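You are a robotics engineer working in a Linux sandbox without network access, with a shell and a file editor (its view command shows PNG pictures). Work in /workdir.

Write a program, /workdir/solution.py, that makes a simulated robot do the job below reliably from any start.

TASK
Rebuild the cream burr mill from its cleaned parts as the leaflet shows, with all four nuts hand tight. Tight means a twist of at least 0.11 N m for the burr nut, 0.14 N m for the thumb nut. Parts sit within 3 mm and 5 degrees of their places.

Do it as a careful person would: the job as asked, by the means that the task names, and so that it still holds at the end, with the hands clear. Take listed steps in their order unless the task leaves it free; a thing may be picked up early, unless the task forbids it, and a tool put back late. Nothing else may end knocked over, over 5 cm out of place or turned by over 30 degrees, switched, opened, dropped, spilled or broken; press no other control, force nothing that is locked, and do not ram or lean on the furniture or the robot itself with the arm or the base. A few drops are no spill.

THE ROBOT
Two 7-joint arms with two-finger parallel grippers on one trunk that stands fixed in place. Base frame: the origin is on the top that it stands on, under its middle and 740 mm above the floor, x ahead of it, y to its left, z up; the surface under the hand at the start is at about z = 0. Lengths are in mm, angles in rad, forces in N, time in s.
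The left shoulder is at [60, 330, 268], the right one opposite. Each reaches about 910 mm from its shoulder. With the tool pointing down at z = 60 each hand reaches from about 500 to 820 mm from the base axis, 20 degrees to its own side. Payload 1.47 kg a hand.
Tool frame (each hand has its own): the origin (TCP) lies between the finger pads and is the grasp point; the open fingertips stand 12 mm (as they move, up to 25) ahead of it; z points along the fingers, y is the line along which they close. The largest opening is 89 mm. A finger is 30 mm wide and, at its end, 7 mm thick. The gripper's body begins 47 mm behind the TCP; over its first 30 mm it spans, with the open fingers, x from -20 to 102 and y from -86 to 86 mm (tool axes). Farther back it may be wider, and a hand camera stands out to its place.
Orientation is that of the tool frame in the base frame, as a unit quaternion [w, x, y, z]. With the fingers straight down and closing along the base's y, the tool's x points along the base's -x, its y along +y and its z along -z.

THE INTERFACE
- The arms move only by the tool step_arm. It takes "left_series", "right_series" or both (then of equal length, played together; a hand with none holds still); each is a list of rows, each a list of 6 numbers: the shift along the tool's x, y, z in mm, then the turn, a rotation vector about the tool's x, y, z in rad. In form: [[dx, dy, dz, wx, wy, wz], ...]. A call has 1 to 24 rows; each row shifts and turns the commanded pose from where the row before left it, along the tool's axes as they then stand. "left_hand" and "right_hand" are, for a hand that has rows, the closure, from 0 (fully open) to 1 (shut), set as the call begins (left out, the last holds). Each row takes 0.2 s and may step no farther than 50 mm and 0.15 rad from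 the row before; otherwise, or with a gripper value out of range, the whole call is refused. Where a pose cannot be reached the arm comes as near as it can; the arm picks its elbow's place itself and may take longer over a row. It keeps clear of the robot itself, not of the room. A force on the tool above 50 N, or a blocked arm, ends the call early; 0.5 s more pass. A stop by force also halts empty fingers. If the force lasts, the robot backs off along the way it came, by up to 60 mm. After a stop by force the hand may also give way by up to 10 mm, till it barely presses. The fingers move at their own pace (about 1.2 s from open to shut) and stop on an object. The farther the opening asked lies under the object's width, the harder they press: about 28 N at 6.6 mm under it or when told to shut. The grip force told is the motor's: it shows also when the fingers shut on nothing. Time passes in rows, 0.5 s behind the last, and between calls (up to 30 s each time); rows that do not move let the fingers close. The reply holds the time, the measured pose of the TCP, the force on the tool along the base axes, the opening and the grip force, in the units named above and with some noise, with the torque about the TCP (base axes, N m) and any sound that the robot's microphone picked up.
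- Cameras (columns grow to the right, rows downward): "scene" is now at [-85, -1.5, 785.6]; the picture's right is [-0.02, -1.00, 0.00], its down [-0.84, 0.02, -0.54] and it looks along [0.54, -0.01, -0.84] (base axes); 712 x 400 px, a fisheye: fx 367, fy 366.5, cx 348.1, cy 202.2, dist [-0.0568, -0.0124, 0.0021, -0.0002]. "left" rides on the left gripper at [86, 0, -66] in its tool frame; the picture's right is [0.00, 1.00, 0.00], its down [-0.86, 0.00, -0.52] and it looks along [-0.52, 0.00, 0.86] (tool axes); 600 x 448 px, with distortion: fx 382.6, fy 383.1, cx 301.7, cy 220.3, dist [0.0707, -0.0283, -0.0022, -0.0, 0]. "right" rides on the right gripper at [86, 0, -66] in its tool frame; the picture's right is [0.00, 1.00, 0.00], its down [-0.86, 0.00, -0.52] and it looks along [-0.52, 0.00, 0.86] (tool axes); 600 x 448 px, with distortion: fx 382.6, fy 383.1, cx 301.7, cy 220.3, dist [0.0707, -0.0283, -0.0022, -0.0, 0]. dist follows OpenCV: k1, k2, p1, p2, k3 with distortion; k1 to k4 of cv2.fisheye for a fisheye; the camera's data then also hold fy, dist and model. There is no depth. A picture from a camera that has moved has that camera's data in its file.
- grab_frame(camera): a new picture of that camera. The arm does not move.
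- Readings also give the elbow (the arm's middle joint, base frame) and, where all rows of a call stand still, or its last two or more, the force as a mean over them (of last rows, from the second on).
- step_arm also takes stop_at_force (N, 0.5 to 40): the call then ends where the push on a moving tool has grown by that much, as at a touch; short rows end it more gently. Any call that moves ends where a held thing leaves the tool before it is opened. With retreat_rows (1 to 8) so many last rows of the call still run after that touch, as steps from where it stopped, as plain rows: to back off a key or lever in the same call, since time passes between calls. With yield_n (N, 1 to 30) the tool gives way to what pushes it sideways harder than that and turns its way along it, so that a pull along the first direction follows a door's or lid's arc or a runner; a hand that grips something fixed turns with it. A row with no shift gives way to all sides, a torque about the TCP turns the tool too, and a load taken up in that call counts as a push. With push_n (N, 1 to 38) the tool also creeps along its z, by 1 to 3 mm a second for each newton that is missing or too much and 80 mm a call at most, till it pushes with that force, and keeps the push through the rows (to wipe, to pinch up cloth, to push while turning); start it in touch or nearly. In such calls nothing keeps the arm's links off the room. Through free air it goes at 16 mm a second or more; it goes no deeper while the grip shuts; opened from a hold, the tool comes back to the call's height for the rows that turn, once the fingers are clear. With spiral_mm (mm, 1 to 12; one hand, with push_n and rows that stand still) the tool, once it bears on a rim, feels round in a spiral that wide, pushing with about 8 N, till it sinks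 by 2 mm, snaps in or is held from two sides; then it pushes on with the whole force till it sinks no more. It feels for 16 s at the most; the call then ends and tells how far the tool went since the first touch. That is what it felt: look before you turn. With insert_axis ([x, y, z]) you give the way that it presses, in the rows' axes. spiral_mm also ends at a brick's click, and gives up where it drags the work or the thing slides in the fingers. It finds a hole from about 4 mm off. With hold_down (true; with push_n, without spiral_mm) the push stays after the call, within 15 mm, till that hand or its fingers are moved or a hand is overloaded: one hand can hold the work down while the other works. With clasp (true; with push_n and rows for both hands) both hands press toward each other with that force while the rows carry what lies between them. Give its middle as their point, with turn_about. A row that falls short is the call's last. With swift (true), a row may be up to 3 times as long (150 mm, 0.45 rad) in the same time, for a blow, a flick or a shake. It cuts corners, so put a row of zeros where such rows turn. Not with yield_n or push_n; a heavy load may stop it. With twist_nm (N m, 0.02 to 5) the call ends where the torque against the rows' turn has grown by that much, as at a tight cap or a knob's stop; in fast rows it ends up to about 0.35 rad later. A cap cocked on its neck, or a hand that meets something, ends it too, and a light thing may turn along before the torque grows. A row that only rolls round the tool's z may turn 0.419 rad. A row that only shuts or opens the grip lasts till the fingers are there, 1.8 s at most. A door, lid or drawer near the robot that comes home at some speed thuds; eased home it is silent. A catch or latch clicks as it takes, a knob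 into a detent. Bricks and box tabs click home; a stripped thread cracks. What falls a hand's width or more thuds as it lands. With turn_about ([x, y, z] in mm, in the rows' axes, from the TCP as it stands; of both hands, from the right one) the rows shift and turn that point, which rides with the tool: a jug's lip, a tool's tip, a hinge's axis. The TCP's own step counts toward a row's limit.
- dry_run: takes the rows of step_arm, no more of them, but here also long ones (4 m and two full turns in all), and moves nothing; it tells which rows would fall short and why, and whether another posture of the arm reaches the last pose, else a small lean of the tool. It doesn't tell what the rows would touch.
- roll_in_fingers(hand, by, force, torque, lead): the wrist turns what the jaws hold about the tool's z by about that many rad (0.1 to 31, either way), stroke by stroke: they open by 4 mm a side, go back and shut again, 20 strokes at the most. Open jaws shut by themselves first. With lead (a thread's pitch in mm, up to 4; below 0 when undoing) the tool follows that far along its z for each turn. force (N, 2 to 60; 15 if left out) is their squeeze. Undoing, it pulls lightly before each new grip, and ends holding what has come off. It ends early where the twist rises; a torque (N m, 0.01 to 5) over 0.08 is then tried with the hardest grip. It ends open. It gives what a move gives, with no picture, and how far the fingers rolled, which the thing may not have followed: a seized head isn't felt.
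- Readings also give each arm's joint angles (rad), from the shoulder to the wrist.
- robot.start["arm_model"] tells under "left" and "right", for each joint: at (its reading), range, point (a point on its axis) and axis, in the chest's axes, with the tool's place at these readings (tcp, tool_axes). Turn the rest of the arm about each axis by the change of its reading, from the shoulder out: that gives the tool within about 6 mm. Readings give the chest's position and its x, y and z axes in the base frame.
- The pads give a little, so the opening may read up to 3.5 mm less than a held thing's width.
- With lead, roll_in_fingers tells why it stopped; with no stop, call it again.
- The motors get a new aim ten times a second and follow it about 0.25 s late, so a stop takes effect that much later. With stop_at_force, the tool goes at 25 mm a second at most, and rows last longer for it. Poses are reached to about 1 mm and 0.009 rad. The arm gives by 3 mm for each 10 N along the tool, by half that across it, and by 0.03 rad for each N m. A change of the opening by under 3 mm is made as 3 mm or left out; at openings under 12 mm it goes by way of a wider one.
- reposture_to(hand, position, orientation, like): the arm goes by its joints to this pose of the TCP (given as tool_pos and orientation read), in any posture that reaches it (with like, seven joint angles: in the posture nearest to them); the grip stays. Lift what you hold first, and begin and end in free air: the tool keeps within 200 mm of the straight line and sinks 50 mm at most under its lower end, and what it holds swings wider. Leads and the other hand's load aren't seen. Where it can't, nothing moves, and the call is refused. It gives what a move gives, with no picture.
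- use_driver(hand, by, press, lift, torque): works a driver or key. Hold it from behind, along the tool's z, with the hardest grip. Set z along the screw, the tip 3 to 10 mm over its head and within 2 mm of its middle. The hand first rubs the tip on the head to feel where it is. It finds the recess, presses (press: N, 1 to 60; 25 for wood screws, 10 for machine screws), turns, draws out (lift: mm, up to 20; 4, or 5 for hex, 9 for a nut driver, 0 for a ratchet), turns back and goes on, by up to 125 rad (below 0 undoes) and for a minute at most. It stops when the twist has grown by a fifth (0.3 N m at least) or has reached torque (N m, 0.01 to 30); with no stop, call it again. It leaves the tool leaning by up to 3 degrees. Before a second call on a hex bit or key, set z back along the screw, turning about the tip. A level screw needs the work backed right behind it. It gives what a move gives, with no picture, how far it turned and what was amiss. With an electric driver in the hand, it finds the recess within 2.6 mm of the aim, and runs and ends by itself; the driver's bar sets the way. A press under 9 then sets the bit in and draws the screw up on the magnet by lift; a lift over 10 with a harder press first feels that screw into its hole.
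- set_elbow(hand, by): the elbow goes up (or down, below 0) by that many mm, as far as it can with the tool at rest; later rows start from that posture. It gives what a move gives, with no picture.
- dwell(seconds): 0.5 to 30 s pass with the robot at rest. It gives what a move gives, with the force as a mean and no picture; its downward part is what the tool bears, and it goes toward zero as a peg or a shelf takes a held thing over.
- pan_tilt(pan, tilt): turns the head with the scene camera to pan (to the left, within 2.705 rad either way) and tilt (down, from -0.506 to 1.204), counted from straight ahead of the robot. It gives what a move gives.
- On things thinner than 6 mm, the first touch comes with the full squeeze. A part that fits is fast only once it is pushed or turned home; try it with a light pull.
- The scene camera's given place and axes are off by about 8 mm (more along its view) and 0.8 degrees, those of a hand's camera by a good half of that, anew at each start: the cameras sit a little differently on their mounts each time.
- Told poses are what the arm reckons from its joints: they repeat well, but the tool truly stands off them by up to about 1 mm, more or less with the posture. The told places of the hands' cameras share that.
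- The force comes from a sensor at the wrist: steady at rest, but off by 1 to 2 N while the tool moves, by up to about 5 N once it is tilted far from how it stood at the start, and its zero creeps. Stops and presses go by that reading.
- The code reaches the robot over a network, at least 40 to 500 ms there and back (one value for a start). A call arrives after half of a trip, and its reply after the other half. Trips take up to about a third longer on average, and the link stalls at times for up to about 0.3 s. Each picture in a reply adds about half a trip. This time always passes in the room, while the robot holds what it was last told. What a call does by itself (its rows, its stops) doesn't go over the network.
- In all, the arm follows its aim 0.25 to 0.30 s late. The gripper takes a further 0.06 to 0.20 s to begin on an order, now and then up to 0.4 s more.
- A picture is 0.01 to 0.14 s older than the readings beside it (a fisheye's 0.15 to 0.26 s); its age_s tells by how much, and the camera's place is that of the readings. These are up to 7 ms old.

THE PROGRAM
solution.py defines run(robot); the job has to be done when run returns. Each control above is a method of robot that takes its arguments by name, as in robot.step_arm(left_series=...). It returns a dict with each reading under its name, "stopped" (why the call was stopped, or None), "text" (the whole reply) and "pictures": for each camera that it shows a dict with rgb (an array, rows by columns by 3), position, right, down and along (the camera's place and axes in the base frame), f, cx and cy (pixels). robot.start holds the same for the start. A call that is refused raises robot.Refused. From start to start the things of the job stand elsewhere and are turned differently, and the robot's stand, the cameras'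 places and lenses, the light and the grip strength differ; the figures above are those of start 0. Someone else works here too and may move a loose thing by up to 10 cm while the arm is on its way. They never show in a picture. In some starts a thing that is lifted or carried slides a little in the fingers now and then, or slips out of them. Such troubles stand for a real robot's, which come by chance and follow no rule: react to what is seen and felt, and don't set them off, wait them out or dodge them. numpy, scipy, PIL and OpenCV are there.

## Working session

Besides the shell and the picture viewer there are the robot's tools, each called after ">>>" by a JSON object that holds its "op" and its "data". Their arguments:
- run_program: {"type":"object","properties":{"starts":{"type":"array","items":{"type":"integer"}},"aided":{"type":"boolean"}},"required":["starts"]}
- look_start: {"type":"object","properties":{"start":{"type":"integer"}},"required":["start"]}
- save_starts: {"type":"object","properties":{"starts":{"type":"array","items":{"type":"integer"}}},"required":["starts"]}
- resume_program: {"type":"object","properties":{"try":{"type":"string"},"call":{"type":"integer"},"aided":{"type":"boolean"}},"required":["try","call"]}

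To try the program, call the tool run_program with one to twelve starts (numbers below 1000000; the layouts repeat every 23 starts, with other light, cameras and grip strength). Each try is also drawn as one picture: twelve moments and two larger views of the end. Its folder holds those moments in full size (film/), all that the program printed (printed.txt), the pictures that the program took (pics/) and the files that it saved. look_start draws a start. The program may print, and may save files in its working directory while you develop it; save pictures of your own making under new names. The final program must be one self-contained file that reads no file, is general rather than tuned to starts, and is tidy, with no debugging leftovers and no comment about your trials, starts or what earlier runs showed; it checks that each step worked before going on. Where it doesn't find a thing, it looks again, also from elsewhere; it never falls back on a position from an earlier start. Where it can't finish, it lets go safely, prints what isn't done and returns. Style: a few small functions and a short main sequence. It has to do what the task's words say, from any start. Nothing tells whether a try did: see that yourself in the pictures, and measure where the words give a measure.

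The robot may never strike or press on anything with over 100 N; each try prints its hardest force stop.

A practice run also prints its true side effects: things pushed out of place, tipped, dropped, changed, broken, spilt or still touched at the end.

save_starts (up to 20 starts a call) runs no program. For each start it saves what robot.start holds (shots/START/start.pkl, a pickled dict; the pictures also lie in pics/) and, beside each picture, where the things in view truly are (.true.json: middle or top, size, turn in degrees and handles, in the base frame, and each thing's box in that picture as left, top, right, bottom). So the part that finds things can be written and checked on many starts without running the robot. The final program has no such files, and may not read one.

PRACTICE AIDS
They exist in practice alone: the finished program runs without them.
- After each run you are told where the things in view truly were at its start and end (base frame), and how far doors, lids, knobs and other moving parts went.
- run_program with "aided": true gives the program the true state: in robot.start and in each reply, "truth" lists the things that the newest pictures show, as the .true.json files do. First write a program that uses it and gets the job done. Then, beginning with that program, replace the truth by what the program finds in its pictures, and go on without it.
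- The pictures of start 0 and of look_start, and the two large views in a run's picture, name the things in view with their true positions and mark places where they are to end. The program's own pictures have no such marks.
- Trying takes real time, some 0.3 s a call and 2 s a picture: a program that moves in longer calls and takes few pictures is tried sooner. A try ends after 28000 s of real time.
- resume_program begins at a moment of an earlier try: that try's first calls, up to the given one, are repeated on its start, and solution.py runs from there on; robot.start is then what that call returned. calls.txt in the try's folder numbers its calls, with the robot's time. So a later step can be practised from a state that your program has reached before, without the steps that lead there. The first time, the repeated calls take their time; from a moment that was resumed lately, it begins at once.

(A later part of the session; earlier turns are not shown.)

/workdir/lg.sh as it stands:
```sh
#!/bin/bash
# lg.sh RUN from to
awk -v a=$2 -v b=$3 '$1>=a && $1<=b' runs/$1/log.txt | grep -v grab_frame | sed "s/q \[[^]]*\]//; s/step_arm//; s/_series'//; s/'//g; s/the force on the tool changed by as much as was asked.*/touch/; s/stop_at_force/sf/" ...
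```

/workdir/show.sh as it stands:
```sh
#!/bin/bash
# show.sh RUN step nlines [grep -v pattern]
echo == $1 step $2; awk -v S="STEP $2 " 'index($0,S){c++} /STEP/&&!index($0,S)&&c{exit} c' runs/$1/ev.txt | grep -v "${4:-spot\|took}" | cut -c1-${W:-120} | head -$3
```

```bash
cd /workdir && ./lg.sh 038_start3 366 373; ./lg.sh 038_start7 211 219; ./lg.sh 038_start11 421 428; grep -B8 -A6 "left the tool" runs/038_start0/ev.txt | cut -c1-130; grep "!" runs/038_start{4,6,8,9,10,11,12}/ev.txt | cut -c1-190
```

```text
366 599.3  {left: (2, [-0.56, 0.19, 19.16, -0.0, -0.0, 0.0]), sf: 6} [ 322.7 -294.    31.7] F [-0.1 -0.1  0.3] Tz 0.01 gap 30.8 0.1  
367 600.3  {left: (2, [0.53, -0.69, 2.76, -0.0, 0.0, -0.0]), sf: 4} [ 324.  -294.3   29.3] F [-0.1 -0.1  0.3] Tz 0.0 gap 30.8 0.1  
369 601.8  {left: (1, [0.0, 0.0, 0.0, 0.0, 0.0, 0.0]), left_hand: 0.9550561797752809} [ 323.1 -294.4   29.2] F [-0.2 -0.1  0.2] Tz 0.0 gap 13.3 23.5  
371 603.6  {left: (4, [-0.2, -0.03, -69.74, 0.0, 0.0, 0.0]), sf: 10} [ 323.2 -294.6   60.5] F [-0.4  0.2  0. ] Tz 0.0 gap 4.1 0.1  stopped in row 2 (left hand): the held thing left the tool
372 604.9  {left: (1, [0.0, 0.0, 0.0, 0.0, 0.0, 0.0]), left_hand: 0.8640449438202247} [ 323.1 -294.3   60.1] F [-0.3  0.1  0.1] Tz 0.0 gap 12.1 0.0  
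373 607.1  {left: (2, [-0.11, -0.01, -38.84, 0.0, 0.0, 0.0]), sf: 10} [ 323.2 -294.4   99.5] F [-0.3  0.1  0. ] Tz 0.0 gap 12.1 0.1  
211 395.2  {right: (3, [0.43, -0.02, 26.75, -0.0, -0.0, 0.01]), sf: 6} [514.6 -72.6  27.7] F [-0.2  0.2 -0.2] Tz 0.01 gap 49.7 0.1  
212 396.3  {right: (1, [-0.09, 0.89, -0.66, -0.0, -0.0, -0.0]), sf: 6} [515.3 -74.1  29.2] F [-0.6 -0.3 -0.4] Tz 0.01 gap 49.7 0.1  
213 397.9  {right: (3, [-0.38, -0.75, 3.85, 0.0, 0.0, -0.0]), sf: 4} [514.4 -73.3  25.4] F [-0.5 -0.1 -0.4] Tz 0.01 gap 49.7 0.0  
215 400.2  {right: (1, [0.0, 0.0, 0.0, 0.0, 0.0, 0.0]), right_hand: 0.7415730337078652} [514.4 -73.3  25.5] F [-0.7 -0.1 -0.3] Tz 0.01 gap 31.7 23.3  
217 402.8  {right: (4, [-0.18, 0.26, -69.85, 0.0, 0.0, 0.0]), sf: 10} [514.6 -73.6  54.4] F [-0.4  0.3 -0.4] Tz 0.0 gap 22.9 0.2  stopped in row 2 (right hand): the held thing left the tool
218 404.3  {right: (1, [0.0, 0.0, 0.0, 0.0, 0.0, 0.0]), right_hand: 0.6528089887640449} [514.5 -73.4  54.4] F [-0.2  0.4 -0.8] Tz 0.0 gap 30.7 0.0  
219 406.9  {right: (3, [-0.1, 0.15, -40.95, 0.0, 0.0, 0.0]), sf: 10} [514.5 -73.5  95.3] F [ 0.   0.  -0.5] Tz 0.0 gap 30.7 0.0  
421 651.0  {right: (2, [-0.58, 0.43, 19.66, -0.0, 0.0, 0.0]), sf: 6} [259.5  31.   31.5] F [0.1 0.1 0.2] Tz 0.01 gap 31.3 0.0  
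422 652.0  {right: (2, [0.12, -0.42, 2.56, 0.01, -0.0, 0.0]), sf: 4} [260.5  31.   28.9] F [0.1 0.  0.3] Tz 0.01 gap 31.3 0.1  
424 653.5  {right: (1, [0.0, 0.0, 0.0, 0.0, 0.0, 0.0]), right_hand: 0.9550561797752809} [260.3  30.9  28.8] F [0.  0.  0.2] Tz 0.01 gap 12.8 21.3  
426 656.1  {right: (4, [0.0, -0.2, -70.14, 0.0, 0.0, 0.0]), sf: 10} [260.1  30.9  79.3] F [0.  0.1 0.2] Tz 0.01 gap 4.8 0.1  stopped in row 3 (right hand): the held thing left the tool
427 657.1  {right: (1, [0.0, 0.0, 0.0, 0.0, 0.0, 0.0]), right_hand: 0.8561797752808988} [260.   30.8  79.2] F [0.  0.2 0.2] Tz 0.01 gap 12.8 0.1  
428 658.5  {right: (1, [0.0, -0.06, -19.74, 0.0, 0.0, 0.0]), sf: 10} [259.8  30.7  99.5] F [ 0.  -0.1  0.1] Tz 0.02 gap 12.8 0.1  
351   grip [-0.1 -0.   1.7] t1 e(-0.5,-0.4,0.9) 0.06/0.68
354   seat [0.9 0.3 2.5] t2 e(0.4,-0.5,2.1) 0.35/1.00
354 STEP 3 cone burr t=596 real=820
354  take right pitch 0.3 cost 1.0 [ -52.3 -148.1]
365   spot 1.8 e(1.2,-0.1,0.0) 0.47/1.00 c0.79
368   spot 4.7 e(-0.9,4.1,0.0) 0.31/1.00 c0.92
371   spot 1.4 e(-1.7,2.9,0.0) 0.18/1.00 c0.90
374  took 31.2 26.8 [-0.7 -0.4  0.5]
389 ! step_arm stopped in row 4 (right hand): the held thing left the tool
389   x set_down the arm did not keep to its way (stopped in row 4 (right hand): the held thing left the tool; the commanded pose 
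389   x carry_out the arm did not keep to its way (stopped in row 4 (right hand): the held thing left the tool; the commanded pose
391   x check_grip it is not in the fingers
391   x set_down it is not in the fingers
391   x recover it is not in the fingers
391 STEP 3 cone burr t=650 real=874
391   x carry_out it is not to be seen
406 STEP 3 cone burr t=671 real=890
runs/038_start11/ev.txt:426 ! step_arm stopped in row 3 (right hand): the held thing left the tool
```

```bash
cd /workdir && W=130 ./show.sh 038_start8 3 200 "zzz" | tail -n +52 | head -30; grep -n "stopped" runs/038_start8/log.txt | grep -v "as much as was asked" | sed 's/q \[[^]]*\]//' | cut -c1-260 | head -5;  ./show.sh 038_start11 5 26; ./show.sh 038_start11 6 22
```

```text
509 survey 32 pics, missing ['thumb nut']
509 STEP 3 cone burr t=978 real=1060
509  take left pitch 0.0 cost 0.3 [448.  524.7]
515   spot 5.0 e(198.2,249.2,-139.0) 0.23/1.00 c0.64
518   spot 2.6 e(200.4,247.9,-139.0) 0.15/1.00 c0.76
521   x spotted it is not where it was
522   x take it is not where it was
522   x carry_out it is not where it was
637 survey 35 pics, missing ['thumb nut']
637 STEP 3 cone burr t=1209 real=1247
637  take left pitch 0.0 cost 0.3 [447.6 525.7]
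643   spot 5.8 e(197.5,249.0,-139.0) 0.23/1.00 c0.65
646   spot 2.8 e(200.3,248.4,-139.0) 0.19/1.00 c0.75
649   x spotted it is not where it was
650   x take it is not where it was
650   x carry_out it is not where it was
761 survey 33 pics, missing ['thumb nut']
761 STEP 3 cone burr t=1440 real=1426
761  take left pitch 0.0 cost 0.3 [447.5 525. ]
767   spot 5.7 e(197.3,248.7,-139.0) 0.24/1.00 c0.63
770   spot 1.6 e(198.8,248.2,-139.0) 0.20/1.00 c0.67
774   spot 1.9 e(198.1,246.5,-139.0) 0.12/1.00 c0.57
776   x take it is not in the fingers
776   x carry_out it is not in the fingers
887 survey 33 pics, missing ['thumb nut']
887 STEP 3 cone burr t=1678 real=1622
887  take left pitch 0.0 cost 0.3 [446.6 526.1]
893   spot 5.1 e(197.8,248.7,-139.0) 0.21/1.00 c0.65
896   spot 2.9 e(200.7,248.7,-139.0) 0.18/1.00 c0.77
899   x spotted it is not where it was
228:228 472.5 step_arm {'right_series': (6, [0.0, 0.0, 0.0, 0.0, 0.0, 0.0]), 'push_n': 8, 'spiral_mm': 3} [  4.5   3.4 165.3] F [ 0.  -0.5  0.7] Tz 0.0 gap 30.7 27.3  the right tool went since the first touch: [0.9, 4.8, -30.7] | stopped in row 6 (right hand):
230:230 483.5 step_arm {'right_series': (6, [0.0, 0.0, 0.0, 0.0, 0.0, 0.0]), 'push_n': 8, 'spiral_mm': 5} [  5.2   2.4 166.9] F [-3.4 -2.   2.9] Tz -0.01 gap 30.7 27.7  the right tool went since the first touch: [1.1, 0.0, 1.8] | stops so far: 1, the hardest a
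240:240 505.4 step_arm {'right_series': (6, [0.0, 0.0, 0.0, 0.0, 0.0, 0.0]), 'push_n': 8, 'spiral_mm': 3} [  5.6   2.7 166.3] F [-0.9  0.5  1.6] Tz 0.0 gap 30.7 26.6  the right tool went since the first touch: [1.6, 5.4, -29.2] | stops so far: 2, the hardest a
242:242 507.7 step_arm {'right_series': (6, [0.0, 0.0, 0.0, 0.0, 0.0, 0.0]), 'push_n': 8, 'spiral_mm': 5} [  5.6   2.8 166.2] F [-0.7  0.1  1.1] Tz 0.0 gap 30.7 26.8  stops so far: 3, the hardest at 56 N | stopped in row 1 (right hand): the force on the tool p
253:253 527.0 step_arm {'right_series': (6, [0.0, 0.0, 0.0, 0.0, 0.0, 0.0]), 'push_n': 8, 'spiral_mm': 3} [  5.6   3.1 166. ] F [-2.  -1.1  0.9] Tz 0.01 gap 30.7 26.4  the right tool went since the first touch: [1.1, 5.2, -29.9] | stops so far: 4, the hardest 
== 038_start11 step 5
328 STEP 5 spacer t=520 real=654
328  take right pitch 0.0 cost 0.1 [ 515.1 -115.8]
346   grip [-0.2  0.1  0.2] t0 e(-0.2,0.3,0.7) 0.28/0.47
346   mill [0.6 1.2 0. ] e(-0.8,0.6,0.0) y-0.6 0.39/0.56 seat [0.  0.  0.6]
350   grip [-0.1 -0.   0.1] t0 e(-0.7,-0.5,-0.1) 0.33/0.47
350   mill [0.2 0.  0. ] e(-0.4,0.5,0.0) y-0.2 0.40/0.52 seat [0. 0. 1.]
352   lower [  0.1  43.8 157. ] F [-0.1 -0.4  0.3]
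354   lower [ -0.2  43.5 125. ] F [ 0.1 -0.2  0.6]
355   grip [-0.  -0.2  0.8] t0 e(-1.0,0.5,0.8) 0.15/0.46
358   seat [-0.4 -0.6  1.2] t2 e(-0.9,0.2,0.8) 0.37/1.00
== 038_start11 step 6
358 STEP 6 spacer t=559 real=707
358  take right pitch 0.0 cost 0.2 [ 384.7 -260.2]
377   grip [0.  0.2 0.1] t0 e(-0.0,1.1,0.1) 0.38/0.42
377   mill [-0.8 -0.3  0. ] e(-1.2,0.2,0.0) y-0.2 0.43/0.47 seat [0. 0. 1.]
381   grip [-0.1  0.   0.1] t0 e(-0.5,0.7,0.6) 0.37/0.39
381   mill [ 0.1 -0.1  0. ] e(-1.0,0.1,0.0) y-0.1 0.36/0.49 seat [0.  0.  1.1]
383   lower [-38.3 -21.2 145.2] F [ 0.1 -0.3  0.1]
385   lower [-38.4 -21.9 125. ] F [-0.1 -0.3  0.5]
386   grip [ 0.1  0.  -4.6] t1 e(-0.2,0.7,-4.6) TILT1 0.07/0.43
386   x sink it does not go in
388   grip [-0.1 -0.   4.6] t1 e(0.4,0.7,0.2) TILT1 0.32/0.42
388   mill [ 0.2 -0.   0. ] e(-0.9,0.0,0.0) y-0.0 0.39/0.51 seat [0.  0.  1.1]
390   grip [0. 0. 0.] t0 e(-0.8,0.3,0.2) TILT1 0.36/0.39
390   mill [ 0. -0.  0.] e(-0.8,-0.0,0.0) y-0.0 0.34/0.49 seat [0.  0.  1.3]
393   lower [-38.4 -21.8 125.1] F [ 0.1 -0.2  0.4]
394   grip [-0.1 -0.  -5.9] t0 e(-0.2,0.5,-5.7) TILT1 0.08/0.48
394   x sink it does not go in
396   grip [-0.1 -0.1  5.3] t0 e(-0.7,0.2,-0.3) TILT1 0.33/0.40
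396   mill [-0.2 -0.3  0. ] e(-1.0,-0.3,0.0) y-0.1 0.44/0.48 seat [0.  0.  0.9]
398   grip [-0.   0.   0.4] t0 e(-0.9,0.1,0.2) TILT1 0.34/0.39
398   mill [-0.   0.1  0. ] e(-1.0,-0.2,0.0) y-0.1 0.36/0.50 seat [0.  0.  1.1]
401   lower [-38.  -21.5 124.9] F [-0.1 -0.1  0.5]
```

```bash
cd /workdir && for s in 0 12; do echo == $s; grep -E "STEP|lower|screwed|seat \[.*t[0-9]|seen| x " runs/038_start$s/ev.txt | awk '/STEP/{printf "\n%s %s %s:",$1,$4,$5;next} /lower/{sub(/ F .*/,"");sub(/.*lower/,"");printf "%s",$0;next} /screwed/{printf " scr%s",$3;next} /seen|seat/{sub(/^[0-9]+ +/,"");printf " | %s",$0;next} {printf " X"}' | tr -s ' ' | cut -c1-330; done
```

```text
== 0

63 dosing cup: [ 0.5 -93.2 14.3] | seat [1.5 0.1 1.8] t0 e(0.6,-0.9,1.8) 0.57/1.00
94 chute t=142: [ -0.3 -79.9 77.2] [ -2.7 -80.4 76.4] | seat [-1.7 -0.9 0.6] t3 e(0.5,0.8,1.6) y-1.5 TILT2 0.41/1.00
127 sweeper wheel: 0.41120931686031525 [ 0. -0.6 159.2] [ -0.2 -0.6 126.1] X [ -0.5 0.2 126.3] X [ 0.3 0.2 141.4] [ 0.4 0.7 125.4] X X X 0.7556008357252821
216 sweeper wheel: [ -0.4 -0. 158.5] [ -0.4 0.4 124.9] X [ 0. -0.2 169.7] [ -0. -0. 125.3] X [ 0.2 0.1 145.6] [ -0.1 0. 125.2] X X X 1.4993966350177423
271 sweeper wheel: [ 0. 0.6 156.4] [ 0.1 0.9 125.2] X [ -0. -0.2 170.4] [ 0. 0.2 125.6] X [ -0.3 0.5 126.5] X X X 0.519427239712865
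322 sweeper wheel: [ -0.2 -0.2 165.5] [ 0.4 0.4 124.3] | seat [0.9 0.3 2.5] t2 e(0.4,-0.5,2.1) 0.35/1.00
354 cone burr: X X X X X
391 cone burr: | x carry_out it is not to be seen
406 cone burr: [ -0.1 -0.1 169.1] [ -1.2 -0.7 139. ] | seat [0.2 0.3 0.8] t3 e(0.5,0.6,0.4) 0.25/1.00
434 burr nut: [ -0.5 1. 169.2] [ -0.1 1. 166.8] scr53 | seat [0.4 1. 3.2] t1 e(0.9,0.0,2.8) 0.44/1.00
523 spacer t=876: [ 0.2 44.3 144.8] [ 0.8 44.7 124. ] | seat [-0.2 0.7 1.3] t2 e(0.3,-0.0,0.9) 0.47/1.00
554 spacer t=923: [-38.4 -22.1 155.9] [-38.8 -21.8 124.6] | seat [-0.1 -0.5 0.6] t2 e(-0.3,-1.5,0.2) 0.50/1.00
590 spacer t=974: [ 38.2 -21.9 133.1] [ 37.4 -21.2 123. ] | seat [0.3 0.5 2.3] t3 e(0.6,-0.3,1.9) 0.41/1.00
623 burr carrier: [ 0.2 0.6 158.7] [ 1.5 -1.2 156.3] [ 0.4 -4.6 150.4] X [ -0. 0.4 159. ] [ 1.3 -0.1 148.8] [ 1.9 -1.3 143.9] X [ 0.4 0.2 159.2] [ 0.3 -0.3 141.5] | seat [0.6 0.5 1.1] t1 e(0.4,0.0,0.7) y0.1 0.24/1.00
678 thumb nut: [ -0.1 44. 155.6] [ -0.2 44.7 148.9] scr38 | seat [ 0.5 -0.7 -0.7] t1 e(-0.2,-1.4,-0.1) 0.63/1.00
748 thumb nut: [-38.1 -22.4 156.9] [-37.9 -20.8 148.7] scr35 | seat [-0.5 0.8 0.3] t1 e(-0.3,-0.3,0.9) 0.41/1.00
817 thumb nut: [ 38.3 -22.2 157.8] [ 37.5 -22.3 148.7] scr57 | seat [-0.6 -0.2 0. ] t1 e(0.0,-0.3,0.6) 0.47/1.00
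905 ring burr: [ -0.2 -0.6 146.6] | seat [-0.3 -0.4 0. ] t1 e(0.7,-0.7,0.6) 0.49/1.00
941 bean tube: [ 0.3 -0.5 157.5] | seen [ 0.5 -1.1 -0.2] t1 e(-0.1,-1.0,0.3) 0.47/0.99 | seen [-0.1 -0.9 0.2] t1 e(0.3,-0.8,0.7) 0.46/0.98 | seat [-0.6 -0.4 0.4] t1 e(0.6,-0.9,0.0) 0.46/1.00
981 stopper t=1675: 0.627525828944087 [ -0.5 0.7 222.7] | seen [ 0.3 -0.7 2.8] t2 e(0.4,-0.5,1.4) TILT2 0.43/0.79 | seen [ 0.5 -0.7 -0.6] t0 e(-0.4,0.4,-0.1) 0.45/0.81 | seat [-0.9 0.3 0.2] t0 e(-0.7,0.4,-0.2) 0.49/0.96
== 12

68 dosing cup: [ 0.2 -92.9 14.2] | seat [ 1.2 -0.6 1.8] t1 e(0.5,-0.4,1.8) 0.60/1.00
102 chute t=159: [ -0.4 -79.7 76.4] | seat [ 0.6 -0.3 1.4] t3 e(0.2,-1.2,2.4) y-0.6 TILT2 0.43/1.00
137 sweeper wheel: X X X
149 sweeper wheel: [ -0.4 -0.4 125.4] X [ 0.1 -0.3 125.7] X [ 0.2 -0. 126. ] X X X 0.6010936416414658
205 sweeper wheel: [ 0.3 -0. 158.1] [ 0.5 0.7 124.4] | seat [ 0.2 -0. 0.4] t1 e(-0.4,-0.3,0.0) 0.42/1.00
232 cone burr: [ 0.3 -0.1 158.3] [ 0.7 -0.3 138.7] | seat [-0.4 -0.2 2. ] t3 e(-0.8,-0.7,1.6) 0.27/1.00
264 burr nut: [ 0.1 0.4 170.8] [ 0.2 0.3 165.9] scr53 | seat [-0.5 0.7 3.9] t1 e(-0.1,1.9,3.5) 0.46/1.00
347 spacer t=579: [ -0.7 42.7 157.1] [ -0.8 41.9 124.9] | seat [-0.8 0.4 1.2] t1 e(0.7,0.2,0.8) 0.46/1.00
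379 spacer t=625: [-38.9 -21.7 125. ] X [-38.6 -21.9 155.5] [-38.9 -21.9 124.6] | seat [-0.4 0.3 0.6] t2 e(-0.4,0.3,0.2) 0.43/1.00
420 spacer t=688: [ 37.7 -21.8 157. ] [ 37.6 -21.9 125.2] | seat [0.6 0.5 1.5] t2 e(0.6,-0.2,1.1) 0.40/1.00
450 burr carrier: [ 1. -0.7 142.8] [ 0.7 -0.5 141.5] | seat [-0.2 -0.6 2. ] t0 e(-14.8,-7.6,1.6) y-0.9 0.19/1.00
478 thumb nut: [ -0. 44.9 156.8] [ -0.8 44.2 149.8] scr38 | seat [-0.7 0.7 -0.1] t1 e(-0.2,0.8,0.5) 0.56/1.00
550 thumb nut: [-37.8 -22.2 156.7] [-38.7 -23.1 149.8] scr39 | seat [-0.6 -0.3 -0.9] t1 e(-0.4,-0.4,-0.3) 0.54/1.00
620 thumb nut: [ 38.2 -20.9 157.6] [ 38.4 -22. 148.8] scr35 | seat [-0.5 -0.3 0. ] t1 e(-0.9,-0.7,0.6) 0.45/1.00
688 ring burr: [ 0.5 1.2 146.9] | seat [ 0.4 0.6 -0.1] t2 e(-0.5,-0.8,0.5) 0.43/1.00
718 bean tube: [ -0.5 0.8 165.3] | seen [ 0.9 -0.4 5.2] t1 e(0.2,0.5,1.8) TILT2 0.36/0.98 | seen [ 0.6 -0.9 0.6] t0 e(-0.1,-0.0,1.2) 0.36/0.98 | seat [1. 0.2 1. ] t0 e(0.0,-0.4,0.6) 0.38/1.00
757 stopper t=1249: 1.2656163137857348 [ 0.7 -1.6 219.3] | seen [-0.5 0.2 0.1] t0 e(-0.8,-0.4,0.2) 0.47/0.79 | seen [-0. 0.8 0.4] t0 e(-0.3,-0.8,0.5) 0.49/0.76 | seat [-0.9 0.2 0.9] t0 e(0.0,-0.1,0.5) 0.49/0.92
```

```bash
cd /workdir && ls && wc -l src/*
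```

```text
__pycache__
a_.py
all.py
arm0.py
ba2.pkl
bench.py
build.sh
db.pkl
db.py
dev.py
e1.py
e2.py
e3.py
e4.py
e5.py
e6.py
ed.py
exp.py
explib.py
f1.py
f2.py
feat.pkl
geo.py
kin0.py
lay.py
lg.sh
lib.py
m1.py
m2.py
m3.py
mech.py
mk.sh
mkx.py
mont.py
mounts.pkl
p1.py
p10.py
p11.py
p12.py
p13.py
p14.py
p15.py
p16.py
p17.py
p18.py
p2.py
p3.py
p4.py
p5.py
p6.py
p7.py
p8.py
p9.py
pano.py
pics
plot.py
pv.py
r1.py
r2.py
res.py
rooms.pkl
rp.py
runs
selfc.pkl
shots
show.sh
sim.py
solution.py
src
start0
sv.py
t1.py
t2.py
t3.py
t4.py
t5.py
t6.py
v
v.py
x1.py
x2.py
y1.py
y2.py
y3.py
z1.py
z1a.py
z2.py
z3.py
z4.py
z5.py
   64 src/a_head.py
  129 src/b_arm.py
  224 src/c_parts.py
  169 src/d_pic.py
  123 src/e_room.py
  175 src/f_bot.py
  120 src/g_match.py
   57 src/h_survey.py
  121 src/i_find.py
   97 src/j_plan.py
  328 src/k_hand.py
  109 src/l_main.py
 1716 total
```

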